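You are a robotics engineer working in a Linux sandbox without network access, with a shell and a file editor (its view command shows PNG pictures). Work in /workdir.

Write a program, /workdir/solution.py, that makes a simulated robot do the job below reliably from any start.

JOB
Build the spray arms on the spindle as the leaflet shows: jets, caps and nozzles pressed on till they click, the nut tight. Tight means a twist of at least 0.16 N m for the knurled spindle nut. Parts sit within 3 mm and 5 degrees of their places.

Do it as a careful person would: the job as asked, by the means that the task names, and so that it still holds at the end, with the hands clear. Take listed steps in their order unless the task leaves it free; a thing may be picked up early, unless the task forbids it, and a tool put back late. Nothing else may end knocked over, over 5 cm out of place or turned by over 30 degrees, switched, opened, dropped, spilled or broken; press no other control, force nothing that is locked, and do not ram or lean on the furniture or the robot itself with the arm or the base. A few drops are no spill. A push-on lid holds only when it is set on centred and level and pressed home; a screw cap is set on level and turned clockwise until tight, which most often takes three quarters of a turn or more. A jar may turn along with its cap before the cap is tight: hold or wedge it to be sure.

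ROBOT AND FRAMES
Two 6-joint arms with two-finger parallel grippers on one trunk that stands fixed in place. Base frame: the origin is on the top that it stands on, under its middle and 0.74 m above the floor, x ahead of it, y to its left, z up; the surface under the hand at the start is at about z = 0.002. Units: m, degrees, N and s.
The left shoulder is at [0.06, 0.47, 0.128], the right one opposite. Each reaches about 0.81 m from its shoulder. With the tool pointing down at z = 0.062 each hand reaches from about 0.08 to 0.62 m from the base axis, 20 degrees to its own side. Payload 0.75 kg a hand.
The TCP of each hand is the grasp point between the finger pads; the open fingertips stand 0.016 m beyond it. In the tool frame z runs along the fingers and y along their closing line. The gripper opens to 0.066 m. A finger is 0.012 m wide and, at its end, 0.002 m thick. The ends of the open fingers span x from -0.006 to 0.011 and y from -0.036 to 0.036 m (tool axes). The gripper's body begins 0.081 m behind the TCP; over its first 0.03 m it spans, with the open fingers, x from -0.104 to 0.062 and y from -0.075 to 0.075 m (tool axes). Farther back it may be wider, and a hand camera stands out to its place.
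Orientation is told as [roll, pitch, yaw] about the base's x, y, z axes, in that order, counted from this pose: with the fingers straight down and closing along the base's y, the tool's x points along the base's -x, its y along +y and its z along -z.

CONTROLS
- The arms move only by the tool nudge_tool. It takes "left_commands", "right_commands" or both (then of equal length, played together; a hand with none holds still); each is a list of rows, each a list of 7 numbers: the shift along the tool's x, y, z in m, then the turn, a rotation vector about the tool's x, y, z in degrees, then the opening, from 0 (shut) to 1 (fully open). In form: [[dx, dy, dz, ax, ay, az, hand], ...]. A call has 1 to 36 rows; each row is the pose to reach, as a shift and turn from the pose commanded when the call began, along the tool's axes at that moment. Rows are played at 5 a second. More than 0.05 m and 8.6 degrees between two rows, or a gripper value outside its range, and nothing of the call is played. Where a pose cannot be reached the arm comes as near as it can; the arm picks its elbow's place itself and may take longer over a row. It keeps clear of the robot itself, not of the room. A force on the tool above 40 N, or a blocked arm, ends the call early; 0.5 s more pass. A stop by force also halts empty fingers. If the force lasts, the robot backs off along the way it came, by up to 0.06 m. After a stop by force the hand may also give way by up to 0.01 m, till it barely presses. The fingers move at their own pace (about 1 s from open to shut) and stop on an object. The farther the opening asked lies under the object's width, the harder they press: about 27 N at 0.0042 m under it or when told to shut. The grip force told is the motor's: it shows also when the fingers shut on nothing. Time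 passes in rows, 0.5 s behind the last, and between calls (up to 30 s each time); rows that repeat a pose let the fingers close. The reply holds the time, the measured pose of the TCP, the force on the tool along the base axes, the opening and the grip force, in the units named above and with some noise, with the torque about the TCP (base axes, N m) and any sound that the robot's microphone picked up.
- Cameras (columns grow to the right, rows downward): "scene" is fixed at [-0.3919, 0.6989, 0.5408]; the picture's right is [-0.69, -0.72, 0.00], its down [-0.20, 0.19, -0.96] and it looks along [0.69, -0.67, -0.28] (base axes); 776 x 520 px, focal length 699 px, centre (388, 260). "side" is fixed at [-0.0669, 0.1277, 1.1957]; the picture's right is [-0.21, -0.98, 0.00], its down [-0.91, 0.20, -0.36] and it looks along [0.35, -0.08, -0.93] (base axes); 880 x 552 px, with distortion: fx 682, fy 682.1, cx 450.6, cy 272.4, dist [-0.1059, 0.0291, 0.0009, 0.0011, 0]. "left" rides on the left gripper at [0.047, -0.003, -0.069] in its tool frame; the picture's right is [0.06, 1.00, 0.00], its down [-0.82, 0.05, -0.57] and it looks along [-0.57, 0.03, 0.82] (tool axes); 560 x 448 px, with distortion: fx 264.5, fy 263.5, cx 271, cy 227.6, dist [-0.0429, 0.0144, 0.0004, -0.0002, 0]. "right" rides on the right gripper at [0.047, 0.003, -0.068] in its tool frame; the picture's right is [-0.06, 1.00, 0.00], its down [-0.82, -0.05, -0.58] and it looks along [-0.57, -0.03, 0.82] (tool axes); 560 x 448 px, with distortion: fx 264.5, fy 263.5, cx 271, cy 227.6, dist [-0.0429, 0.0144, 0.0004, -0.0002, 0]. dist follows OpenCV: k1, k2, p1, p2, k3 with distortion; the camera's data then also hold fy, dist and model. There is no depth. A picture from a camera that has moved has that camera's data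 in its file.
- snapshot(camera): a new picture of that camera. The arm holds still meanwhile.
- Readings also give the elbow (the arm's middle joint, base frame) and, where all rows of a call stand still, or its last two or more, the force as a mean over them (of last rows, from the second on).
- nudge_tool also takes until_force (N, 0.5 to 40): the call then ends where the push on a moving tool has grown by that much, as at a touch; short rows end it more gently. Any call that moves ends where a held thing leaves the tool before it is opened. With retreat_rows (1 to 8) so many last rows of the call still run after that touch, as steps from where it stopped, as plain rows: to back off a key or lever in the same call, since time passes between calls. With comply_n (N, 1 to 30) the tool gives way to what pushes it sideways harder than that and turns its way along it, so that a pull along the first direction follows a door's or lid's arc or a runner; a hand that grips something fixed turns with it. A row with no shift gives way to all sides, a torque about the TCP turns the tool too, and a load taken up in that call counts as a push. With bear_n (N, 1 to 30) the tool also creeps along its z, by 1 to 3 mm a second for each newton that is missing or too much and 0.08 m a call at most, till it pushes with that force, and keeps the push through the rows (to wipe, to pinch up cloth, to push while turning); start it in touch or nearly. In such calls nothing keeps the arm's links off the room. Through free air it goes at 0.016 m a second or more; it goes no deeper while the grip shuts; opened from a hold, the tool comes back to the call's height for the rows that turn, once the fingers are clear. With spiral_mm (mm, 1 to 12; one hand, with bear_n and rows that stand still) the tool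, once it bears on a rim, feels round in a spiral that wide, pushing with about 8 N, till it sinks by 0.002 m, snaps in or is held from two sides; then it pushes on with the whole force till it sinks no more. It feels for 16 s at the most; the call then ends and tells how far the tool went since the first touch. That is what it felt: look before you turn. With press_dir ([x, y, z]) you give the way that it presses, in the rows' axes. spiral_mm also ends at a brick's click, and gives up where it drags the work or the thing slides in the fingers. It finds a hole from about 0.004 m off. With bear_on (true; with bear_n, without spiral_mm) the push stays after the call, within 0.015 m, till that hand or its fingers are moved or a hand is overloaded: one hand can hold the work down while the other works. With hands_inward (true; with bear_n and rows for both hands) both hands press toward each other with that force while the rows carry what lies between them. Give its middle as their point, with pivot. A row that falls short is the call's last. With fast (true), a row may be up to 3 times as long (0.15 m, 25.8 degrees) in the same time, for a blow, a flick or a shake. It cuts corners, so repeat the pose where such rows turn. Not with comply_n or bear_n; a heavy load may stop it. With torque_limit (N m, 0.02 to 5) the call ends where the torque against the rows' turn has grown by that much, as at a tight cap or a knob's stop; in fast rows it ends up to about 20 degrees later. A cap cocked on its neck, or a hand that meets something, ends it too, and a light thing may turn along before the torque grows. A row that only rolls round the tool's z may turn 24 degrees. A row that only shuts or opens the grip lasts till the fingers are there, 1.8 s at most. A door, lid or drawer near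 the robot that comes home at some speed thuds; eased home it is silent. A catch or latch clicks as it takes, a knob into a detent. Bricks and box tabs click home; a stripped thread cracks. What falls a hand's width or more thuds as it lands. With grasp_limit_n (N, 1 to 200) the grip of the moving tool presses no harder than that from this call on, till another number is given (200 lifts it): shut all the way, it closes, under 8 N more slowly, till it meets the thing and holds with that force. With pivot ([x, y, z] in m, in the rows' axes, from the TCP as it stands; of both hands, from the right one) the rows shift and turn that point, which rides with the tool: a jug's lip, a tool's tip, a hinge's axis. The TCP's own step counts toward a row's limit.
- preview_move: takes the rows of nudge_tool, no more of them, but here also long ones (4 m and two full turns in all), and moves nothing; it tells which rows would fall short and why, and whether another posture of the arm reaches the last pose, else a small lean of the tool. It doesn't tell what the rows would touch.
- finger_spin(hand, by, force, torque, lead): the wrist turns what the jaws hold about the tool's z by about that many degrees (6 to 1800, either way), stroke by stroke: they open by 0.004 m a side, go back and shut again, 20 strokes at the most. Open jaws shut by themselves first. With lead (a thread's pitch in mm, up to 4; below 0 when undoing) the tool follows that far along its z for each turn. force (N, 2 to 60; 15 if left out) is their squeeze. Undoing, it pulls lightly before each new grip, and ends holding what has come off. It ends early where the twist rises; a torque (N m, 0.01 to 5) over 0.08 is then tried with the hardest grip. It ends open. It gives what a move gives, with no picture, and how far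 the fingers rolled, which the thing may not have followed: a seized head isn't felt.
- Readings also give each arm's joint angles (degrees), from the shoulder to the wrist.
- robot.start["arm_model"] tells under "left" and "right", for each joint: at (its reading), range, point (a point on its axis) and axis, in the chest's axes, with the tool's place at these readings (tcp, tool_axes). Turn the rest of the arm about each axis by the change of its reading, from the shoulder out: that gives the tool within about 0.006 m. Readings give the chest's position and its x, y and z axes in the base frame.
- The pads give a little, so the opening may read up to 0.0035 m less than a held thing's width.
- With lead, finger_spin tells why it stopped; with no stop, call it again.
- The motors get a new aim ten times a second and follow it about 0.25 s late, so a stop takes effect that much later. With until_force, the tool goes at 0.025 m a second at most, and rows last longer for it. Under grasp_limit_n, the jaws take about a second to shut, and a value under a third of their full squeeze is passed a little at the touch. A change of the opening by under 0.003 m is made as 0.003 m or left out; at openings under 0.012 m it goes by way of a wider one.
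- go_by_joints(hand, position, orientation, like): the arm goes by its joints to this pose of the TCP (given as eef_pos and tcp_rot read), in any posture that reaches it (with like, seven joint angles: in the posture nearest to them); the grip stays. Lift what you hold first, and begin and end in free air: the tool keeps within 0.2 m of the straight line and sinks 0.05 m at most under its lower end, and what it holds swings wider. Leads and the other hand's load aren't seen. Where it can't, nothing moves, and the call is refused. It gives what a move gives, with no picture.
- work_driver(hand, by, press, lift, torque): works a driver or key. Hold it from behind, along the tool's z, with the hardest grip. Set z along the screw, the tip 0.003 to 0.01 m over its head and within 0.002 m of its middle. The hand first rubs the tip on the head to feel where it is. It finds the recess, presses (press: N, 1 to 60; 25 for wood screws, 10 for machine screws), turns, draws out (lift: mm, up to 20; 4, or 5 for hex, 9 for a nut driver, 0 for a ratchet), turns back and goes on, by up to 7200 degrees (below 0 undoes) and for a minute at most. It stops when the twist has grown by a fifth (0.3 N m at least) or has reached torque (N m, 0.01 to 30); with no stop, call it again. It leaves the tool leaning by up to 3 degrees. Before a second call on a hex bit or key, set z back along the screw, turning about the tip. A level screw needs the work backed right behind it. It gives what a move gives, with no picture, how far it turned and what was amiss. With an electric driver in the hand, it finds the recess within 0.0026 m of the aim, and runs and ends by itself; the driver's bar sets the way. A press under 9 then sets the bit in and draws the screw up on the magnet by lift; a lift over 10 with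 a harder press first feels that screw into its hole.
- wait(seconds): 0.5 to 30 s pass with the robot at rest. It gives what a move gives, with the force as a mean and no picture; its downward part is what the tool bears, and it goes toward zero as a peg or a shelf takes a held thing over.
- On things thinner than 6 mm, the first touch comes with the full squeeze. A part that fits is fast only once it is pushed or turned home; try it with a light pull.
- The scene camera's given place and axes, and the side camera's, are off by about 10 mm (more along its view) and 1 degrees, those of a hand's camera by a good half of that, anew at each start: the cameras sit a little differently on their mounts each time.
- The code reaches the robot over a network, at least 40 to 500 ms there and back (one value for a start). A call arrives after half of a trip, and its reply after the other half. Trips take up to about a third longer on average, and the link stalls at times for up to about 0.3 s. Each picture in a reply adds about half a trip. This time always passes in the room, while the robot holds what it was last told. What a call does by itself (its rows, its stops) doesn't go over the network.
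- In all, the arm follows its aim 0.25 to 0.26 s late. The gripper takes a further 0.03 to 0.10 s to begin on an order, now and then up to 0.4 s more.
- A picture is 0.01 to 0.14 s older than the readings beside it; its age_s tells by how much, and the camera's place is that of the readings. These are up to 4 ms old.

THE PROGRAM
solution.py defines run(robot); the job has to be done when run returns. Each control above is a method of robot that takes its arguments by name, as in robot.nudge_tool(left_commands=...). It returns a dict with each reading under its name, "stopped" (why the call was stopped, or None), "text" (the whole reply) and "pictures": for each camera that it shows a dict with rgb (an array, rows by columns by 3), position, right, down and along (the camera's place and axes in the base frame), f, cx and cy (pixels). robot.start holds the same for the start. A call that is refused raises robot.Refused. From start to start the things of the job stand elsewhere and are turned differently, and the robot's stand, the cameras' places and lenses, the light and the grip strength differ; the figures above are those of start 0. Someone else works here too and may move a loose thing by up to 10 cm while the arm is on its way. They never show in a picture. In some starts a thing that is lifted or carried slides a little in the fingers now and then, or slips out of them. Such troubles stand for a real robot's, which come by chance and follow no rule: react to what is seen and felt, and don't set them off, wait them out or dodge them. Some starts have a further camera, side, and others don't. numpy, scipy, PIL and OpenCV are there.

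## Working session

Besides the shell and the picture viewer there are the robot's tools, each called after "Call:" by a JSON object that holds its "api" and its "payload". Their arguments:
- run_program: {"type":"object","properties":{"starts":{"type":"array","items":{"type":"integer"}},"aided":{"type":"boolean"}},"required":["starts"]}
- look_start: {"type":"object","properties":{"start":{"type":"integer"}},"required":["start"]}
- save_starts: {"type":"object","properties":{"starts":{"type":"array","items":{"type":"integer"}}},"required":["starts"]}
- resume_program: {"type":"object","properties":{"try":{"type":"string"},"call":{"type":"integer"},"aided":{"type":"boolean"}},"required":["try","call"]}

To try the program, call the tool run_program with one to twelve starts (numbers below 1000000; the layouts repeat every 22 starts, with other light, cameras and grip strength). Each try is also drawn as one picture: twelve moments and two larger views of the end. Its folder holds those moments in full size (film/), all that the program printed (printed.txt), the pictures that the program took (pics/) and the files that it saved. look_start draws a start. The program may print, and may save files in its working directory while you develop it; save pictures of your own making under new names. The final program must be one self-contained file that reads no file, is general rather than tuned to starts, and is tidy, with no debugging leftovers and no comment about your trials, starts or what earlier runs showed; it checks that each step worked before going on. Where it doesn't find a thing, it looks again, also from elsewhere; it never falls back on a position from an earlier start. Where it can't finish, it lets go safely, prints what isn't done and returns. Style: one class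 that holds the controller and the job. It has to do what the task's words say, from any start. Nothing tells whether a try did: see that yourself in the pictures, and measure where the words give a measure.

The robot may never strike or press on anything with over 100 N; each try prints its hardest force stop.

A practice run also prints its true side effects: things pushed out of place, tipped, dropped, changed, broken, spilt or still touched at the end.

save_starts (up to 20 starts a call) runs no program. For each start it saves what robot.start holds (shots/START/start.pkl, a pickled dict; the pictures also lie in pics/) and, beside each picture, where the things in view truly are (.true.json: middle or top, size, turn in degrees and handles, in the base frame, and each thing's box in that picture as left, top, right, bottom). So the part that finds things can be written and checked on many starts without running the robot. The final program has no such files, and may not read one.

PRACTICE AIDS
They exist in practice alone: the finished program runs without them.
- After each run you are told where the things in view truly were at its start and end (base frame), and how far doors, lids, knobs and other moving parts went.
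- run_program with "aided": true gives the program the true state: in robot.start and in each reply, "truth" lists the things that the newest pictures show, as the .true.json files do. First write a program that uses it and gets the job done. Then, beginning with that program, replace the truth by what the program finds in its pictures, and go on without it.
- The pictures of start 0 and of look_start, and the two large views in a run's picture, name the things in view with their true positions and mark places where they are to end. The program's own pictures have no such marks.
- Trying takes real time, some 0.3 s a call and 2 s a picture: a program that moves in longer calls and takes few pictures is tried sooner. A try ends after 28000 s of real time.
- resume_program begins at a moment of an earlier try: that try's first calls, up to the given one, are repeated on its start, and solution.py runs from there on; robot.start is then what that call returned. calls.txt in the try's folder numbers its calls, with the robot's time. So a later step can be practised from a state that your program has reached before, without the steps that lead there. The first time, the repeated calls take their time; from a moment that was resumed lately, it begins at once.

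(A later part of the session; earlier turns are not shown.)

```bash
cd /workdir && ls && ls src && wc -l src/*.py && cat build.sh
```

```text
__pycache__
ba.py
build.sh
cal0.py
core.py
dev.py
devlog.py
devsol.py
devstate.py
dimfit.py
ex.py
exp.py
fric.py
kin.py
lk.py
models.py
off.py
old
pics
plot_st.py
rp.py
runs
shots
solution.py
src
stair.py
start0
t1.py
t2.py
t3.py
t4.py
tmp
tools.py
1_head.py
2_arm.py
3_vision.py
4_calib.py
5_find.py
6_plan.py
7_survey.py
8_control.py
9_job.py
   64 src/1_head.py
   59 src/2_arm.py
  246 src/3_vision.py
   51 src/4_calib.py
  213 src/5_find.py
   73 src/6_plan.py
   29 src/7_survey.py
  223 src/8_control.py
  679 src/9_job.py
 1637 total
cd /workdir; cat src/[1-9]_*.py > core.py
cat >> core.py <<'F'


def debug(*a):
    import sys
    def f(x):
        if isinstance(x, np.ndarray) and x.shape == (4, 4): return '(%.1f %.1f %.1f yaw %.1f tilt %.1f)' % (*(x[:3, 3] / MM), heading(x) / DEG, tilt(x) / DEG)
        if isinstance(x, (np.ndarray, list)): return '[' + ' '.join('%.2f' % v for v in x) + ']'
        return '%.2f' % x if isinstance(x, (float, np.floating)) else str(x)
    LOG.write(' '.join([str(getattr(ROBOT, 'n', ''))] + [f(x) for x in a]) + '\n'); LOG.flush()
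import sys
LOG, ROBOT = sys.stdout, None
F
```

```bash
cd /workdir && cat src/1_head.py src/2_arm.py
```

```text
"""Builds the dishwasher's spray arms on their spindle, with the right hand and its camera."""
import heapq
from functools import partial
from itertools import combinations
from types import SimpleNamespace

import cv2
import numpy as np
from scipy.ndimage import maximum_filter
from scipy.spatial import cKDTree
from scipy.spatial.transform import Rotation

MM, DEG = 0.001, np.pi / 180
UP = np.array([0.0, 0.0, 1.0])


class Trouble(Exception):
    """A step has not worked."""


# ---------------------------------------------------------------- poses

def turn(vector):
    """Rotation matrix of a rotation vector (rad)."""
    return cv2.Rodrigues(np.array(vector, float))[0]


def turn_vector(rotation):
    return Rotation.from_matrix(rotation).as_rotvec()


def pose(position=(0, 0, 0), rotation=None):
    """4 x 4 pose."""
    result = np.eye(4)
    result[:3, 3] = position
    if rotation is not None:
        result[:3, :3] = rotation
    return result


def carry(frame, points):
    """Points given in a frame, told in that frame's parent."""
    return np.asarray(points) @ frame[:3, :3].T + frame[:3, 3]


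def inverse(frame):
    return pose(-frame[:3, :3].T @ frame[:3, 3], frame[:3, :3].T)


def lifted(frame, height):
    return pose(height * UP) @ frame


def heading(frame):
    """Turn of a frame about the vertical, by its y axis."""
    return np.arctan2(-frame[0, 1], frame[1, 1])


def wrapped(angle, period=2 * np.pi):
    return (angle + period / 2) % period - period / 2


def flat_distance(a, b):
    return np.hypot(a[0] - b[0], a[1] - b[1])


# ---------------------------------------------------------------- the right arm

SHOULDER = np.array([0.06, -0.47, 0.128])
ELBOW_SET, UPPER_ARM, FOREARM, HAND = 0.05955, 0.3, 0.3, 0.2
LINKS = np.array([SHOULDER, [0, 0, 0], [ELBOW_SET, 0, UPPER_ARM], [0, 0, 0], [0, 0, FOREARM], [0, 0, 0]])
JOINT_AXES = np.array([[0, 0, 1], [0, 1, 0], [0, 1, 0], [0, 0, 1], [0, 1, 0], [0, 0, 1.0]])
JOINT_RANGE = np.array([[-170, -95, 24, -160, 12, -170], [170, 67, 174, 160, 122, 170]]) * DEG
STIFFNESS = np.array([150.0, 265.0, 227.0, 30.0, 37.0, 10.0])  # N m / rad
DOWNWARD = np.diag([-1.0, 1.0, -1.0])
TIPS = np.array([4, 0, 17]) * MM  # the point between the fingers' ends, in the tool frame
FULL_OPENING = 66 * MM


def chain(joints):
    """The tool's pose, and a point and the direction of each joint's axis."""
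    rotation, position, points, axes = np.eye(3), np.zeros(3), [], []
    for link, axis, angle in zip(LINKS, JOINT_AXES, joints):
        position = position + rotation @ link
        points.append(position)
        axes.append(rotation @ axis)
        rotation = rotation @ turn(axis * angle)
    return pose(position + HAND * rotation[:, 2], rotation), np.array(points), np.array(axes)


def joint_angles(tool):
    """The joint angles that give a pose of the tool, elbow up; beyond the reach, those of the stretched arm."""
    x, y, z = tool[:3, 3] - HAND * tool[:3, 2] - SHOULDER
    upper, span, slope = np.hypot(ELBOW_SET, UPPER_ARM), np.linalg.norm([x, y, z]), np.arctan2(np.hypot(x, y), z)
    at_shoulder = np.arccos(np.clip((upper ** 2 + span ** 2 - FOREARM ** 2) / (2 * upper * span), -1, 1))
    at_wrist = np.arccos(np.clip((FOREARM ** 2 + span ** 2 - upper ** 2) / (2 * FOREARM * span), -1, 1))
    waist, shoulder = np.arctan2(y, x), slope - at_shoulder - np.arctan2(ELBOW_SET, UPPER_ARM)
    wrist = (turn(waist * UP) @ turn([0, slope + at_wrist, 0])).T @ tool[:3, :3]
    return np.array([waist, shoulder, slope + at_wrist - shoulder, np.arctan2(wrist[1, 2], wrist[0, 2]),
                     np.arccos(np.clip(wrist[2, 2], -1, 1)), np.arctan2(wrist[2, 1], -wrist[2, 0])])


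def own_weight(joints):
    """The torque (N m) that the arm's weight puts on each joint."""
    tool, points, axes = chain(joints)
    torque = np.zeros(6)
    for last, middle, mass in ((1, (points[1] + points[2]) / 2, 0.8), (2, (points[2] + points[4]) / 2, 0.75),
                               (5, points[4] + 0.08 * tool[:3, 2], 0.7)):
        arms = middle - points[:last + 1]
        torque[:last + 1] += 9.8 * mass * (axes[:last + 1, 1] * arms[:, 0] - axes[:last + 1, 0] * arms[:, 1])
    return torque


def point_slopes(joints, point):
    """How a point of the tool moves with each joint: 3 x 6."""
    tool, points, axes = chain(joints)
    return np.cross(axes, carry(tool, point) - points).T


def hand_pose(tips, yaw=0.0, lean=0.0):
    """The tool with its fingers' ends at a point; lean tips the fingers away from the camera's side."""
    rotation = turn(yaw * UP) @ turn([0, -lean, 0]) @ DOWNWARD
    return pose(tips - rotation @ TIPS, rotation)
```

```bash
cd /workdir && cat src/3_vision.py src/4_calib.py
```

```text
# ---------------------------------------------------------------- fitting shapes to pictures

def project(view, points):
    """Pixels of points, and whether each lies in the picture."""
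    local = (points - view.camera[:3, 3]) @ view.camera[:3, :3]
    x, y = local[..., 0] / np.maximum(local[..., 2], 1e-3), local[..., 1] / np.maximum(local[..., 2], 1e-3)
    k1, k2, p1, p2, k3 = view.dist
    r2 = np.minimum(x * x + y * y, 4.0)
    gain = 1 + r2 * (k1 + r2 * (k2 + r2 * k3))
    u = view.lens[0, 0] * (x * gain + 2 * p1 * x * y + p2 * (r2 + 2 * x * x)) + view.lens[0, 2]
    v = view.lens[1, 1] * (y * gain + 2 * p2 * x * y + p1 * (r2 + 2 * y * y)) + view.lens[1, 2]
    rows, columns = view.lab.shape[:2]
    return np.stack([u, v], -1), (local[..., 2] > 0.01) & (u > 3) & (u < columns - 4) & (v > 3) & (v < rows - 4)


def sample(image, pixels):
    """Bilinear samples of an image at a 2-D array of pixels."""
    return cv2.remap(image, pixels.astype(np.float32), None, cv2.INTER_LINEAR, borderMode=cv2.BORDER_REPLICATE)


def cone(z0, z1, r0, r1=None, x=0.0, y=0.0, rims=(True, True)):
    """Upright truncated cone, sizes in mm."""
    return SimpleNamespace(round=True, x=x * MM, y=y * MM, z0=z0 * MM, z1=z1 * MM, a=r0 * MM,
                           b=(r0 if r1 is None else r1) * MM, rims=rims)


def circle(z, r, x=0.0, y=0.0):
    """Mouth of a bore, which may lie a chamfer's depth under the surface; sizes in mm."""
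    return cone(z, z, r, x=x, y=y, rims=(False, True))


def box(z0, z1, half_x, half_y, x=0.0, y=0.0, rims=(True, True)):
    """Upright box, sizes in mm."""
    return SimpleNamespace(round=False, x=x * MM, y=y * MM, z0=z0 * MM, z1=z1 * MM, a=half_x * MM, b=half_y * MM, rims=rims)


def hidden(shape, points, eye, margin=-0.15 * MM):
    """Whether a shape, grown by a margin, stands between the points and the eye (all in its frame)."""
    rays = eye - points
    rays = np.where(np.abs(rays) < 1e-9, 1e-9, rays)
    result = np.zeros(len(points), bool)
    for solid in shape:
        if solid.z1 - solid.z0 < 0.5 * MM:
            continue
        start = points - [solid.x, solid.y, 0]
        ends = (np.array([[solid.z0 - margin], [solid.z1 + margin]]) - start[:, 2]) / rays[:, 2]
        near, far = np.maximum(ends.min(0), 0), np.minimum(ends.max(0), 1)
        if solid.round:
            slope = (solid.b - solid.a) / (solid.z1 - solid.z0)
            radius, growth = solid.a + margin + slope * (start[:, 2] - solid.z0), slope * rays[:, 2]
            a = rays[:, 0] ** 2 + rays[:, 1] ** 2 - growth ** 2
            b = start[:, 0] * rays[:, 0] + start[:, 1] * rays[:, 1] - radius * growth
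            c = start[:, 0] ** 2 + start[:, 1] ** 2 - radius ** 2
            steps = np.array([near, far, np.clip(-b / np.maximum(a, 1e-12), near, far)])
            result |= (near < far) & ((a * steps ** 2 + 2 * b * steps + c).min(0) < 0)
        else:
            for axis, half in enumerate((solid.a + margin, solid.b + margin)):
                ends = (np.array([[-half], [half]]) - start[:, axis]) / rays[:, axis]
                near, far = np.maximum(near, ends.min(0)), np.minimum(far, ends.max(0))
            result |= near < far
    return result


def outline(shape, eye, step):
    """Points and tangents of a shape's edges as seen from the eye (all in its frame)."""
    points, tangents, sunk = [], [], []

    def line(start, end):
        start, span = np.array(start), np.subtract(end, start)
        length = np.linalg.norm(span)
        count = int(np.clip(length / step, 1, 40))
        points.append(start + span * ((np.arange(count) + 0.5) / count)[:, None])
        tangents.append(np.tile(span / length, (count, 1)))

    for solid in shape:
        centre = np.array([solid.x, solid.y, 0])
        if solid.round:
            x, y, z = eye - centre
            for sharp, height, radius in zip(solid.rims, (solid.z0, solid.z1), (solid.a, solid.b)):
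                angle = np.linspace(0, 2 * np.pi, int(np.clip(2 * np.pi * radius / step, 10, 48)), endpoint=False)
                if not sharp:
                    angle = angle[(x * np.cos(angle) + y * np.sin(angle) < radius) & (height > solid.z0)]
                points.append(centre + np.stack([radius * np.cos(angle), radius * np.sin(angle), 0 * angle + height], 1))
                tangents.append(np.stack([-np.sin(angle), np.cos(angle), 0 * angle], 1))
            if solid.z1 - solid.z0 > 1.5 * MM:
                cosine = (solid.a + (solid.b - solid.a) * (z - solid.z0) / (solid.z1 - solid.z0)) / max(np.hypot(x, y), 1e-6)
                for sign in (-1, 1) if abs(cosine) < 0.95 else ():
                    angle = np.arctan2(y, x) + sign * np.arccos(cosine)
                    out = np.array([np.cos(angle), np.sin(angle), 0])
                    line(centre + solid.a * out + [0, 0, solid.z0], centre + solid.b * out + [0, 0, solid.z1])
        else:
            corners = centre + np.array([[1, 1, 0], [-1, 1, 0], [-1, -1, 0], [1, -1, 0]]) * [solid.a, solid.b, 0]
            for k in range(4):
                for wanted, z in zip(solid.rims, (solid.z0, solid.z1)):
                    if wanted:
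                        line(corners[k - 1] + [0, 0, z], corners[k] + [0, 0, z])
                if solid.z1 - solid.z0 > 20 * MM:
                    line(corners[k] + [0, 0, solid.z0], corners[k] + [0, 0, solid.z1])
        sunk += [solid.z0 == solid.z1] * (sum(map(len, points)) - len(sunk))
    points, tangents = np.vstack(points), np.vstack(tangents)
    keep = ~hidden(shape, points + 1.5 * MM * np.outer(sunk, UP), eye)
    return points[keep], tangents[keep]


def surface(shape, step):
    """Points all over a shape's sides and tops, about a step apart."""
    def spread(low, high):
        return np.linspace(low, high, int((high - low) / step) + 2)

    points = []
    for solid in shape:
        if solid.round:
            rings = [(np.interp(z, (solid.z0, solid.z1), (solid.a, solid.b)), z) for z in spread(solid.z0, solid.z1)]
            for radius, z in rings + [(radius, solid.z1) for radius in spread(0, solid.b)[:-1]]:
                angles = np.linspace(0, 2 * np.pi, int(2 * np.pi * radius / step) + 8, endpoint=False)
                points.append(np.stack([solid.x + radius * np.cos(angles), solid.y + radius * np.sin(angles), 0 * angles + z], 1))
        else:
            x, y, z = np.meshgrid(spread(-solid.a, solid.a), spread(-solid.b, solid.b), spread(solid.z0, solid.z1))
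            outer = (np.abs(x) == solid.a) | (np.abs(y) == solid.b) | (z == solid.z1)
            points.append(np.stack([x + solid.x, y + solid.y, z], -1)[outer])
    return np.vstack(points)


def uncovered(view, points, pixels, covers):
    """Whether neither the fingers nor any of the covering things stand before the points."""
    free = sample(view.fingers, pixels[None])[0] == 0
    for cover in covers:
        back = inverse(cover.place)
        free &= ~hidden(cover.shape, carry(back, points), carry(back, view.camera[:3, 3]), 0.4 * MM)
    return free


def edge_points(view, shape, place, covers=()):
    """The edge points of a placed shape that a view can show: points (in the shape's frame), pixels and normals."""
    eye = carry(inverse(place), view.camera[:3, 3])
    points, tangents = outline(shape, eye, 3 * np.linalg.norm(eye) / view.lens[0, 0])
    world = carry(place, points)
    pixels, keep = project(view, world)
    along = project(view, carry(place, points + 0.2 * MM * tangents))[0] - pixels
    normals = along[:, ::-1] * [1, -1] / (np.linalg.norm(along, axis=1, keepdims=True) + 1e-9)
    if keep.any():
        keep &= uncovered(view, world, pixels, covers)
    return points[keep], pixels[keep], normals[keep]


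def find_edges(view, pixels, normals, reach):
    """Distance along each normal to the likeliest edge within reach (px), and that edge's strength."""
    steps = np.arange(-reach - 1.5, reach + 1.51, 0.5)
    line = pixels[:, None] + steps[:, None] * normals[:, None]
    side = normals[:, None, ::-1] * [1, -1]
    colour = (sample(view.lab, line) + sample(view.lab, line + side) + sample(view.lab, line - side)) / 3
    slope = np.linalg.norm(colour[:, 3:] - colour[:, :-3], axis=2)
    steps = (steps[3:] + steps[:-3]) / 2
    left, middle, right = slope[:, :-2], slope[:, 1:-1], slope[:, 2:]
    score = np.sqrt(middle) * ((middle >= left) & (middle > right)) * np.exp(-0.5 * (steps[1:-1] / reach) ** 2)
    rows, best = np.arange(len(pixels)), score.argmax(1)
    left, middle, right = left[rows, best], middle[rows, best], right[rows, best]
    shift = 0.25 * (right - left) / np.maximum(2 * middle - left - right, 1e-6)
    return steps[1:-1][best] + np.clip(shift, -0.25, 0.25), middle * (score[rows, best] > 0)


def edge_scores(view, pixels, reach):
    """For each row of pixels, how well they lie on edges; reach holds the steps across those edges."""
    across, lengthwise = (np.linalg.norm(sample(view.lab, pixels + step) - sample(view.lab, pixels - step), axis=2)
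                          for step in (reach, reach[:, ::-1] * [1, -1]))
    return ((across - lengthwise) / (across + lengthwise + 6)).mean(1)


def slide_shape(views, shape, place, span, covers=()):
    """The place, shifted level by up to span, at which most of a shape's edge points lie on edges."""
    shifts = np.mgrid[-10:11, -10:11].reshape(2, -1).T * span / 10
    score = np.zeros(len(shifts))
    for view in views:
        points, pixels, normals = edge_points(view, shape, place, covers)
        if len(points) >= 4:
            slopes = np.array([project(view, carry(place, points) + MM * unit)[0] - pixels for unit in np.eye(3)[:2]]) / MM
            score += edge_scores(view, pixels + np.tensordot(shifts, slopes, 1), max(1.0, 0.06 * span * np.abs(slopes).max()) * normals)
    return pose([*shifts[np.argmax(score - 1e-3 * np.linalg.norm(shifts, axis=1))], 0]) @ place


def swing_shape(view, shape, place, span, covers):
    """The place, turned about its axis by up to span, at which most of a shape's edge points lie on edges."""
    ranked = [(-1.0, place)]
    for coarse in np.arange(-span, span + DEG, 6 * DEG):
        points, _, normals = edge_points(view, shape, place @ pose(rotation=turn(coarse * UP)), covers)
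        outer = np.hypot(*points[:, :2].T) > 25 * MM
        if outer.sum() >= 20:
            places = [place @ pose(rotation=turn((coarse + fine) * UP)) for fine in np.arange(-3, 3, 0.2) * DEG]
            pixels = np.array([project(view, carry(turned, points[outer]))[0] for turned in places])
            ranked += zip(edge_scores(view, pixels, 2 * normals[outer]), places)
    return max(ranked, key=lambda pair: pair[0])[1]


def fit_shape(views, shape, place, doubt, reaches, covers=(), pivot=None):
    """Move a shape till its edges lie on those in the views.

    doubt holds how far off the given place may be: three lengths along its parent's axes, and three angles about them,
    round a pivot or else its own origin.
    Returns the new place and the share of the shape's edge points that found an edge there.
    """
    state, share = np.zeros(6), 0.0
    weight, pivot = np.diag(1 / np.square(doubt)), place[:3, 3] if pivot is None else pivot

    def placed(change):
        return pose(pivot + change[:3], turn(change[3:])) @ pose(-pivot) @ place

    for reach in reaches:
        slopes, gaps, strengths = [], [], []
        for view in views:
            points, pixels, normals = edge_points(view, shape, placed(state), covers)
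            if len(points) < 4:
                continue
            gap, strength = find_edges(view, pixels, normals, reach)
            moved = [project(view, carry(placed(state + 1e-5 * unit), points))[0] for unit in np.eye(6)]
            slopes.append(((np.array(moved) - pixels) * normals).sum(2).T / 1e-5)
            gaps.append(gap)
            strengths.append(strength)
        if not gaps:
            return place, 0.0
        slope, gap, strength = np.vstack(slopes), np.concatenate(gaps), np.concatenate(strengths)
        trust = np.clip((strength - 1.5) / 8, 0, 1)
        step = np.zeros(6)
        for scale in np.geomspace(reach, max(reach / 4, 0.4), 6):
            pull = trust / (1 + ((gap - slope @ step) / scale) ** 2) / max(scale, 1) ** 2
            step = np.linalg.solve(slope.T @ (slope * pull[:, None]) + weight, slope.T @ (pull * gap) - weight @ state)
        state += step
        share = np.mean((np.abs(gap - slope @ step) < 0.8) & (strength > 2.5))
    return placed(state), share


def blot(mask, view, solid, place):
    """Mark in a mask where a placed solid covers a view."""
    pixels = project(view, carry(place, surface([solid], solid.a / 2)))[0]
    cv2.fillConvexPoly(mask, cv2.convexHull(np.int32(pixels)), 255)


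def finger_mask(view, mount):
    """Where the fingers cover a view."""
    mask = np.zeros(view.rgb.shape[:2], np.uint8)
    corners = np.array([[-1, 0, 17], [9.5, 0, 17], [9.5, 2, 17], [23, 19, -38], [30, 70, -45], [-40, 70, -66], [-14, 4, -66]])
    for side in (-1, 1):
        local = carry(inverse(mount), (corners * MM + [0, view.width / 2, 0]) * [1, side, 1])
        cv2.fillPoly(mask, [np.int32((local / local[:, 2:]) @ view.lens[:2].T)], 255)
    return cv2.dilate(mask, np.ones((9, 9), np.uint8))


# ---------------------------------------------------------------- calibrating arm and camera

def rays_through(view, pixels):
    """Directions of pixels in the camera's frame, with z = 1."""
    flat = cv2.undistortPoints(np.reshape(pixels, (-1, 1, 2)).astype(float), view.lens, view.dist)[:, 0]
    return np.c_[flat, np.ones(len(flat))]


def matched_rays(views):
    """Spots that two views both show: the views' numbers and the rays in each."""
    sift, found = cv2.SIFT_create(1500, contrastThreshold=0.02, enable_precise_upscale=True), []
    for view in views:
        spots, looks = sift.detectAndCompute(cv2.cvtColor(view.rgb, cv2.COLOR_RGB2GRAY), 255 - view.fingers)
        small = np.array([spot.size < 9 for spot in spots], bool)
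        if small.sum() > 10:
            looks = np.sqrt(looks[small] / looks[small].sum(1, keepdims=True))
            found.append((rays_through(view, [spot.pt for spot in spots])[small], looks))
        else:
            found.append(None)
    result = []
    for i, j in combinations([k for k in range(len(views)) if found[k]], 2):
        likeness = found[i][1] @ found[j][1].T
        best, (second, first) = likeness.argmax(1), np.partition(likeness, -2, axis=1)[:, -2:].T
        a, b = found[i][0], found[j][0][best]
        keep = (1 - first < 0.55 * (1 - second)) & (likeness.argmax(0)[best] == np.arange(len(best)))
        keep &= np.linalg.norm(a - b, axis=1) > 0.01
        if keep.sum() >= 10:
            chosen = np.flatnonzero(keep)[::keep.sum() // 150 + 1]
            result.append((np.full(len(chosen), i), np.full(len(chosen), j), a[chosen], b[chosen]))
    return [np.concatenate(column) for column in zip(*result)]


def ray_gaps(cameras, first, second, a, b):
    """By what angle each pair of rays fails to meet."""
    a, b = np.einsum("nij,nj->ni", cameras[first, :3, :3], a), np.einsum("nij,nj->ni", cameras[second, :3, :3], b)
    base = cameras[second, :3, 3] - cameras[first, :3, 3]
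    across_a, across_b = np.cross(base, a), np.cross(base, b)
    size = (np.cross(across_a, cameras[second, :3, 2]) ** 2 + np.cross(across_b, cameras[first, :3, 2]) ** 2).sum(1)
    return (across_a * b).sum(1) / np.sqrt(size + 1e-12)


def meeting_points(cameras, first, second, a, b):
    """The points in the room at which pairs of rays meet at a fair angle."""
    good = np.abs(ray_gaps(cameras, first, second, a, b)) < 0.1 * DEG
    a, b = np.einsum("nij,nj->ni", cameras[first, :3, :3], a), np.einsum("nij,nj->ni", cameras[second, :3, :3], b)
    across = np.cross(a, b)
    depth = (np.cross(cameras[second, :3, 3] - cameras[first, :3, 3], b) * across).sum(1) / (across ** 2 + 1e-12).sum(1)
    good &= (depth > 0.05) & (np.linalg.norm(across, axis=1) > 0.12 * np.linalg.norm(a, axis=1) * np.linalg.norm(b, axis=1))
    return (cameras[first, :3, 3] + depth[:, None] * a)[good]
```

```bash
cd /workdir && cat src/5_find.py src/6_plan.py src/7_survey.py
```

```text
# ---------------------------------------------------------------- the things of the job

def small_part(name, count, colour, grip, *shape):
    """A round part. Its colour is a hue (degrees) with a saturation, or a word; grip is how high the fingers' ends go."""
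    return SimpleNamespace(name=name, count=count, colour=colour, grip=grip * MM, yaw=0.0, shape=list(shape), stubs=None,
                           radius=max(solid.a for solid in shape), height=max(solid.z1 for solid in shape))


def spray_arm(name, yaw, sag, bar, hub, top, stubs):
    """A bar along y with a hub, which the leaflet shows turned by yaw on the stand, where a press tips it by sag.

    Each stub is told by its distance from the hub, its radius, that of its mouth, and the part that goes on it.
    """
    fittings = {side * y * MM: part for y, _, _, part in stubs for side in (-1, 1)}
    stubs = {side * y * MM: [cone(bar.z1 / MM, top - 1.5, radius, y=side * y, rims=(True, False)), circle(top, mouth, y=side * y)]
             for y, radius, mouth, _ in stubs for side in (-1, 1)}
    return SimpleNamespace(name=name, count=1, colour=None, grip=bar.z1 + 3 * MM, yaw=yaw * DEG, radius=hub.a, height=hub.z1,
                           sag=sag * DEG, bar=bar, stubs=stubs, stub_top=top * MM, fittings=fittings,
                           shape=[bar, hub, circle(hub.z1 / MM - 1, 6.1)] + sum(stubs.values(), []))


def tapered(radius, shoulder, top, top_radius, foot=0.0):
    return cone(foot, shoulder, radius, rims=(True, False)), cone(shoulder, top, radius, top_radius, rims=(False, True))


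RING = small_part("bearing ring", 2, "white", 3, cone(1.1, 12, 16.9), circle(11.4, 6.15))
SLEEVE = small_part("spacer sleeve", 1, "black", 6, cone(1.1, 22, 11.85), circle(21.3, 6.25))
WASHER = small_part("thrust washer", 1, (29, 0.9), 2, cone(0.9, 8, 15), circle(7.5, 6.15))
CAP = small_part("flushing cap", 2, (150, 0.6), 3.5, *tapered(10.9, 14.6, 16.7, 9.8))
DRIVE_JET = small_part("drive jet", 2, (62, 0.78), 4, *tapered(8.4, 12.5, 18, 5), circle(18, 1.9))
WASH_JET = small_part("wash jet", 4, (-77, 0.78), 4, *DRIVE_JET.shape)
NOZZLE = small_part("rinse nozzle", 4, (96, 0.58), 3, *tapered(7, 10.4, 17.2, 4), circle(17.2, 0.95))
NUT = small_part("spindle nut", 1, "black", 8, cone(0, 7, 10.5), *tapered(15.6, 19.9, 22.1, 14.1, foot=7))
WASH_ARM = spray_arm("wash arm", 0, 0.6, box(0.4, 16.7, 13.8, 161.3), cone(0, 25.6, 21.8), 26,
                     [(146, 5.8, 4.3, CAP), (112, 4.1, 2.2, DRIVE_JET), (80, 4.1, 2.2, WASH_JET), (48, 4.1, 2.2, WASH_JET)])
RINSE_ARM = spray_arm("rinse arm", 90, 2.2, box(0.2, 14.1, 7.8, 115), cone(0, 29.8, 17.7), 23.7,
                      [(100, 3.35, 1.3, NOZZLE), (55, 3.35, 1.3, NOZZLE)])
STAND = SimpleNamespace(name="stand", count=1, colour=None, radius=70 * MM, height=0.0, shape=[
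    box(0, 7.1, 44, 54.6), box(0, 5.1, 14.4, 144.7), box(5, 50.5, 11.8, 9.6, y=130.1), box(5, 50.5, 11.8, 9.6, y=-130.1),
    cone(7, 14, 27.6, 20.7, rims=(True, False)), cone(14, 39.4, 20.7, rims=(False, True)), cone(39.4, 151.4, 5.8),
    cone(151.4, 164, 3.9, rims=(False, False)), circle(165.1, 3)])
KINDS = [WASH_ARM, RINSE_ARM, RING, WASHER, NUT, SLEEVE, CAP, DRIVE_JET, WASH_JET, NOZZLE]
COLLAR_TOP, SHAFT_TOP, SPINDLE_TOP = 40 * MM, 154 * MM, 166 * MM


def thing(kind, place, shape=None, step=4 * MM):
    shape = shape or kind.shape
    return SimpleNamespace(kind=kind, place=place, shape=shape, points=surface(shape, step), fittings={})


def cloud(things):
    return np.vstack([carry(item.place, item.points) for item in things])


def shifted(shape, y, z):
    return [SimpleNamespace(**{**vars(solid), "y": solid.y + y, "z0": solid.z0 + z, "z1": solid.z1 + z}) for solid in shape]


def fitted_shape(kind, fittings):
    """An arm's shape with parts on its stubs; fittings tells their kinds by the stubs' places."""
    return kind.shape[:3] + [solid for y, stub in kind.stubs.items()
                             for solid in (shifted(fittings[y].shape, y, kind.bar.z1 + 1.2 * MM) if y in fittings else stub)]


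def pressed(arm, y):
    """The place that an arm on the spindle takes under a press on its stub at y."""
    edge = np.array([0, np.sign(y) * arm.kind.radius, arm.kind.height / 2])
    return arm.place @ pose(edge, turn([-np.sign(y) * arm.kind.sag, 0, 0])) @ pose(-edge)


def middle(part):
    return carry(part.place, part.kind.height / 2 * UP)


def tilt(place):
    return np.arccos(np.clip(place[2, 2], -1, 1))


# ---------------------------------------------------------------- finding things on the bench

CELL = 2 * MM
BENCH = np.stack(np.meshgrid(np.arange(0, 0.68, CELL), np.arange(-0.64, 0.22, CELL), [12 * MM], indexing="ij"), -1)[:, :, 0]
FREE_BENCH = (np.linalg.norm(BENCH - SHOULDER * [1, 1, 0], axis=2) > 0.11) & (np.linalg.norm(BENCH, axis=2) > 0.07)


def doubts(x, y, z, tilt=0.01, yaw=0.01):
    """For fit_shape, from mm and degrees."""
    return np.array([x * MM, y * MM, z * MM, tilt * DEG, tilt * DEG, yaw * DEG])


def bench_picture(views, covers):
    """The bench from straight above: for each cell, the median colour over the views that show it (else not a number)."""
    layers = np.empty((len(views), *BENCH.shape), np.float32)
    for layer, view in zip(layers, views):
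        blocked = view.fingers.copy()
        for cover in covers:
            for solid in cover.shape:
                if cover.place[2, 3] + solid.z1 > 35 * MM:
                    blot(blocked, view, solid, cover.place)
        pixels, shown = project(view, BENCH)
        rays = BENCH - view.camera[:3, 3]
        shown &= (sample(blocked, pixels) == 0) & (rays[..., 2] < -0.5 * np.linalg.norm(rays, axis=2))
        layer[:] = np.where(shown[..., None], sample(view.lab, pixels), np.nan)
    layers.sort(axis=0)
    count = np.isfinite(layers).sum(0, keepdims=True)
    return (np.take_along_axis(layers, (count - 1) // 2, 0) + np.take_along_axis(layers, count // 2, 0))[0] / 2


def saturations(lab):
    """Hue and saturation as a complex number, which shadows hardly change."""
    return lab[..., 1] / (lab[..., 0] + 16) + 1j * (lab[..., 2] / (lab[..., 0] + 16))


def likeness(lab, colour):
    """How well Lab colours match a part's, from 0 to 1."""
    tint = saturations(lab)
    if isinstance(colour, str):
        shade = (lab[..., 0] - 35) / 60 if colour == "white" else (55 - lab[..., 0]) / 22
        return np.nan_to_num(np.clip(shade, 0, 1) * np.exp(-(np.abs(tint) / 0.18) ** 4))
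    tint = tint * np.exp(-1j * colour[0] * DEG) / colour[1]
    return np.nan_to_num(np.exp(-(np.minimum(tint.real - 1, 0) / 0.45) ** 4 - (np.angle(tint) / (17 * DEG)) ** 4))


def peaks(score, count, least):
    """The cells of a score's highest peaks."""
    cells = np.argwhere((score == maximum_filter(score, 11)) & (score > least))
    return [tuple(cell) for cell in cells[np.argsort(-score[tuple(cells.T)])[:count]]]


def spots_by_colour(picture, kind):
    """Where a patch of a round part's colour and size stands out."""
    away = np.hypot(*np.mgrid[-13:14, -13:14]) * CELL
    inside = (away < 0.85 * kind.radius) & (away > 7 * MM if kind is RING else True)
    outside = (away > kind.radius + 2 * MM) & (away < kind.radius + 8 * MM)
    bore = away < 4 * MM if kind is RING else outside
    score = cv2.filter2D(likeness(picture, kind.colour), -1, inside / inside.sum() - 0.5 * (outside / outside.sum() + bore / bore.sum()))
    return [pose(BENCH[cell] * [1, 1, 0]) for cell in peaks(score * FREE_BENCH, kind.count + 10, 0.08)]


def spots_by_outline(picture, kind):
    """Where, and turned how, the edges run as those of a long thing do."""
    slopes = cv2.Sobel(picture, -1, 0, 1) + 1j * cv2.Sobel(picture, -1, 1, 0)
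    field = np.nan_to_num((slopes ** 2).sum(2))
    field /= np.abs(field) + 30 ** 2
    field = [cv2.GaussianBlur(half, None, 1) for half in (field.real, field.imag)]
    points, tangents = outline(kind.shape[:3], 10 * UP, 4 * MM)
    yaws, scores = np.arange(-90, 90, 2.5) * DEG, []
    for yaw in yaws:
        cells = np.round(points @ turn(yaw * UP).T / CELL).astype(int) + 85
        pattern = np.zeros((171, 171), complex)
        pattern[cells[:, 0], cells[:, 1]] = -((tangents[:, 0] + 1j * tangents[:, 1]) * np.exp(1j * yaw)) ** 2 / len(points)
        scores.append(cv2.filter2D(field[0], -1, pattern.real) + cv2.filter2D(field[1], -1, pattern.imag))
    best = np.argmax(scores, 0)
    return [pose(BENCH[cell] * [1, 1, 0], turn(yaws[best[cell]] * UP)) for cell in peaks(np.max(scores, 0), 6, 0.1)]


def colour_share(views, kind, place, covers=()):
    """How much of a placed part shows its colour."""
    if kind.colour is None:
        return 1.0
    angles = np.arange(12) * 30 * DEG
    points = carry(place, [[0.7 * kind.radius * np.cos(angle), 0.7 * kind.radius * np.sin(angle), share * kind.height]
                           for angle in angles for share in (0.5, 0.8)])
    shares = []
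    for view in views:
        pixels, shown = project(view, points)
        shown &= uncovered(view, points, pixels, covers)
        shares += list(likeness(sample(view.lab, pixels[None])[0], kind.colour)[shown])
    return np.mean(shares) if len(shares) >= 8 else 0.0


def nearest_views(views, point, count=6):
    """The views that show a point from nearest."""
    shown = []
    for view in views:
        pixel, inside = project(view, point[None])
        if inside[0] and not sample(view.fingers, pixel[None])[0, 0]:
            shown.append(view)
    return sorted(shown, key=lambda view: np.linalg.norm(view.camera[:3, 3] - point))[:count]


def locate(views, kind, place, span, covers):
    """The true place of a thing that lies within span of a guess, and how sure that is, from 0 to 1."""
    place = slide_shape(views, kind.shape, place, span, covers)
    if kind.colour is None:
        return fit_shape(views, kind.shape, place, doubts(2, 2, 2, tilt=0.5, yaw=3), (6, 4, 2.5, 1.5), covers)
    doubt = doubts(2, 2, 1, tilt=5, yaw=15 if 45 * DEG < tilt(place) < 135 * DEG else 0.01)
    place, share = fit_shape(views, kind.shape, place, doubt, (4, 2.5, 1.5, 1.5), covers)
    return place, share * min(1.0, 2 * colour_share(views, kind, place, covers))


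def ways_to_lie(kind, spot):
    """The places that a fallen part may have at a spot: on its head, or on its side."""
    ways = [] if kind in (RING, WASHER, SLEEVE) else [pose(spot + kind.height * UP, DOWNWARD)]
    for yaw in np.arange(0, 360, 30) * DEG:
        rotation = turn(yaw * UP) @ turn([0, -np.pi / 2, 0])
        ways.append(pose(spot + kind.radius * UP - rotation[:, 2] * kind.height / 2, rotation))
    return ways


def sightings(views, picture, kind, covers, fallen=False):
    """The places where a thing of that kind seems to be, each with a score from 0 to 1, the best first."""
    found = []
    for spot in (spots_by_colour if kind.colour else spots_by_outline)(picture, kind):
        near = nearest_views(views, spot[:3, 3] + 10 * MM * UP, 4 if fallen else 6)
        ways = [spot] + (ways_to_lie(kind, spot[:3, 3]) if fallen and kind.colour else [])
        place, score = max((locate(near, kind, way, 15 * MM, covers) for way in ways), key=lambda result: result[1])
        found.append((score * min(1.0, 0.5 + 0.25 * len(near)), place))
    found.sort(key=lambda sighting: -sighting[0])
    return [(score, place) for k, (score, place) in enumerate(found)
            if all(flat_distance(place[:3, 3], other[:3, 3]) > kind.radius for _, other in found[:k])]


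# ---------------------------------------------------------------- keeping clear

# The hand, in mm along the tool's axes; "back" counts from the fingers' ends.
FINGER_BACK, FINGER_FRONT, FINGER_REAR, FINGER_THICKNESS = np.array([[0, 55, 70, 89], [-1, -20, -27, -27], [9.5, 24, 30, 30],
                                                                     [2.5, 20, 23, 30]]) * MM
HAND_BLOCKS = np.array([[[-32, -78, 89], [32, 78, 135]], [[35, -18, 78], [64, 18, 120]],
                        [[-106, -28, 103], [0, 28, 180]], [[-35, -35, 135], [35, 35, 240]]]) * MM
ROBOT_BASES = np.vstack([surface([cone(0, 12, 108), cone(12, 90, 72)], 6 * MM) + SHOULDER * [1, 1, 0],
                         surface([cone(0, 100, 48), cone(100, 300, 25, x=-15)], 6 * MM)])


def leaflet(points):
    """A slab in the place of the printed sheet that stands among these points; a list of one, or of none."""
    points = points[(points[:, 2] > 0.04) & (points[:, 2] < 0.4) & (np.linalg.norm(points - SHOULDER, axis=1) < 1.1)]
    if len(points) < 200:
        return []
    trios = points[np.random.default_rng(0).integers(len(points), size=(200, 3))]
    normals = np.cross(trios[:, 1] - trios[:, 0], trios[:, 2] - trios[:, 0]) + 1e-12
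    normals /= np.linalg.norm(normals, axis=1, keepdims=True)
    within = np.abs(normals @ points.T - (normals * trios[:, 0]).sum(1, keepdims=True)) < 2 * MM
    sheet = points[within[np.argmax(within.sum(1) * (np.abs(normals[:, 2]) < 0.9))]]
    sheet = sheet[cKDTree(sheet).query(sheet, 15)[0][:, -1] < 20 * MM]
    if len(sheet) < 100:
        return []
    normal = np.linalg.svd(sheet - sheet.mean(0), full_matrices=False)[2][2]
    normal *= np.sign(normal @ (SHOULDER - sheet[0]))
    level = np.cross(UP, normal) / np.linalg.norm(np.cross(UP, normal))
    frame = pose(sheet.mean(0), np.array([level, np.cross(normal, level), normal]).T)
    low, high = np.percentile(carry(inverse(frame), sheet)[:, :2] / MM, [0.2, 99.8], axis=0) + [[-16, 0], [16, 25]]
    low[1] = -frame[2, 3] / frame[2, 1] / MM
    return [thing(None, frame, [box(-25, 1, *(high - low) / 2, *(high + low) / 2)], 7 * MM)]


def clutter(picture, known):
    """Points over the brightly coloured patches of the bench that belong to none of the known points."""
    coloured = cv2.erode(np.uint8(np.nan_to_num(np.abs(saturations(picture))) > 0.45), np.ones((2, 2)))[::2, ::2] > 0
    cells = BENCH[::2, ::2][coloured]
    cells = cells[cKDTree(known[:, :2]).query(cells[:, :2])[0] > 14 * MM]
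    return np.vstack([cells, cells + 18 * MM * UP])


def plain_cells(picture, centre):
    """The cells of the bench that lie well within the even surface round a point."""
    colours = np.nan_to_num(picture)
    usual = np.median(colours[np.linalg.norm(BENCH - centre, axis=2) < 0.13], axis=0)
    plain = np.linalg.norm((colours - usual) * [0.4, 1, 1], axis=2) < 8
    return BENCH[cv2.distanceTransform(np.uint8(plain), cv2.DIST_L2, 3) * CELL > 22 * MM][::5] * [1, 1, 0]


def block_gap(points, low, high):
    """Distance of the nearest point from a block; below zero inside it."""
    beyond = np.maximum(low - points, points - high)
    return (np.linalg.norm(np.maximum(beyond, 0), axis=1) + np.minimum(beyond.max(1), 0)).min(initial=1.0)


def hand_gap(points, tool, opening):
    """How far the hand at this pose keeps from the points, and its body from the bench."""
    local = carry(inverse(tool), points) * [1, 1, -1] + TIPS[2] * UP
    local = local[np.abs(local - 0.1 * UP).max(1) < 0.15]
    front, rear, thickness = (np.interp(local[:, 2], FINGER_BACK, size) for size in (FINGER_FRONT, FINGER_REAR, FINGER_THICKNESS))
    zero = 0 * front
    finger = block_gap(np.c_[local[:, 0], np.abs(local[:, 1]) - opening / 2, local[:, 2]],
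                       np.c_[front, zero, zero], np.c_[rear, thickness, zero + FINGER_BACK[-1]])
    lowest = carry(tool, np.array([[-106, 0, -88], [64, 0, -61]]) * MM)[:, 2].min()
    return min(finger, lowest, *(block_gap(local, *block) for block in HAND_BLOCKS))


def forearm_gap(points, joints):
    elbow, wrist = chain(joints)[1][[2, 4]]
    shares = np.clip((points - elbow) @ (wrist - elbow) / FOREARM ** 2, 0, 1)
    return np.linalg.norm(points - elbow - shares[:, None] * (wrist - elbow), axis=1).min(initial=1.0) - 30 * MM


# ---------------------------------------------------------------- controller and job

# Where the hand looks over the bench from: x, y, z of its fingers' ends (m), yaw and lean (degrees).
SURVEY = [(0.22, -0.47, 0.24, 0, -10), (0.32, -0.50, 0.22, 0, 0), (0.36, -0.47, 0.15, 15, 30), (0.42, -0.48, 0.22, 10, 10),
          (0.38, -0.42, 0.22, 80, 0), (0.32, -0.45, 0.25, 45, 15), (0.44, -0.36, 0.22, 0, 10), (0.30, -0.36, 0.30, -20, 15),
          (0.18, -0.33, 0.22, 0, -10), (0.10, -0.29, 0.23, 30, -5), (0.12, -0.20, 0.22, 0, -10), (0.24, -0.22, 0.23, 0, 0),
          (0.33, -0.22, 0.23, 0, 0), (0.30, -0.25, 0.33, 0, 25), (0.43, -0.22, 0.23, 10, 12), (0.36, -0.14, 0.23, -75, 0),
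          (0.33, -0.10, 0.24, -45, 15), (0.41, -0.08, 0.21, 15, 20), (0.41, -0.06, 0.16, -10, 25), (0.38, -0.02, 0.20, 50, 22),
          (0.30, 0.02, 0.20, 55, 20), (0.31, -0.06, 0.21, 0, 5), (0.22, -0.06, 0.21, 0, 0), (0.15, -0.10, 0.21, 0, -5),
          (0.20, -0.16, 0.23, 100, 0), (0.25, -0.30, 0.23, 150, 0)]

# What the leaflet puts on the spindle, from below.
STACK = [RING, WASH_ARM, SLEEVE, RING, RINSE_ARM, WASHER]
SURE = 0.5  # the score from which a thing counts as seen
PADS = TIPS - 4 * MM * UP  # the middle of the grip, in the tool frame


def seat_height(count):
    """How high the stack is with so many parts."""
    return COLLAR_TOP + sum(round(kind.height, 3) for kind in STACK[:count])


def centred_in_fingers(kind, place):
    """A part's place in the tool's frame, once the fingers have closed on it."""
    axis = place[:3, 2] * [1, 0, 1] / np.hypot(place[0, 2], place[2, 2])
    centre = carry(place, kind.height / 2 * UP) * [1, 0, 1] + [0, 0.7 * MM, 0]
    return pose(centre - axis * kind.height / 2, np.array([np.cross([0, 1, 0], axis), [0, 1, 0], axis]).T)
```

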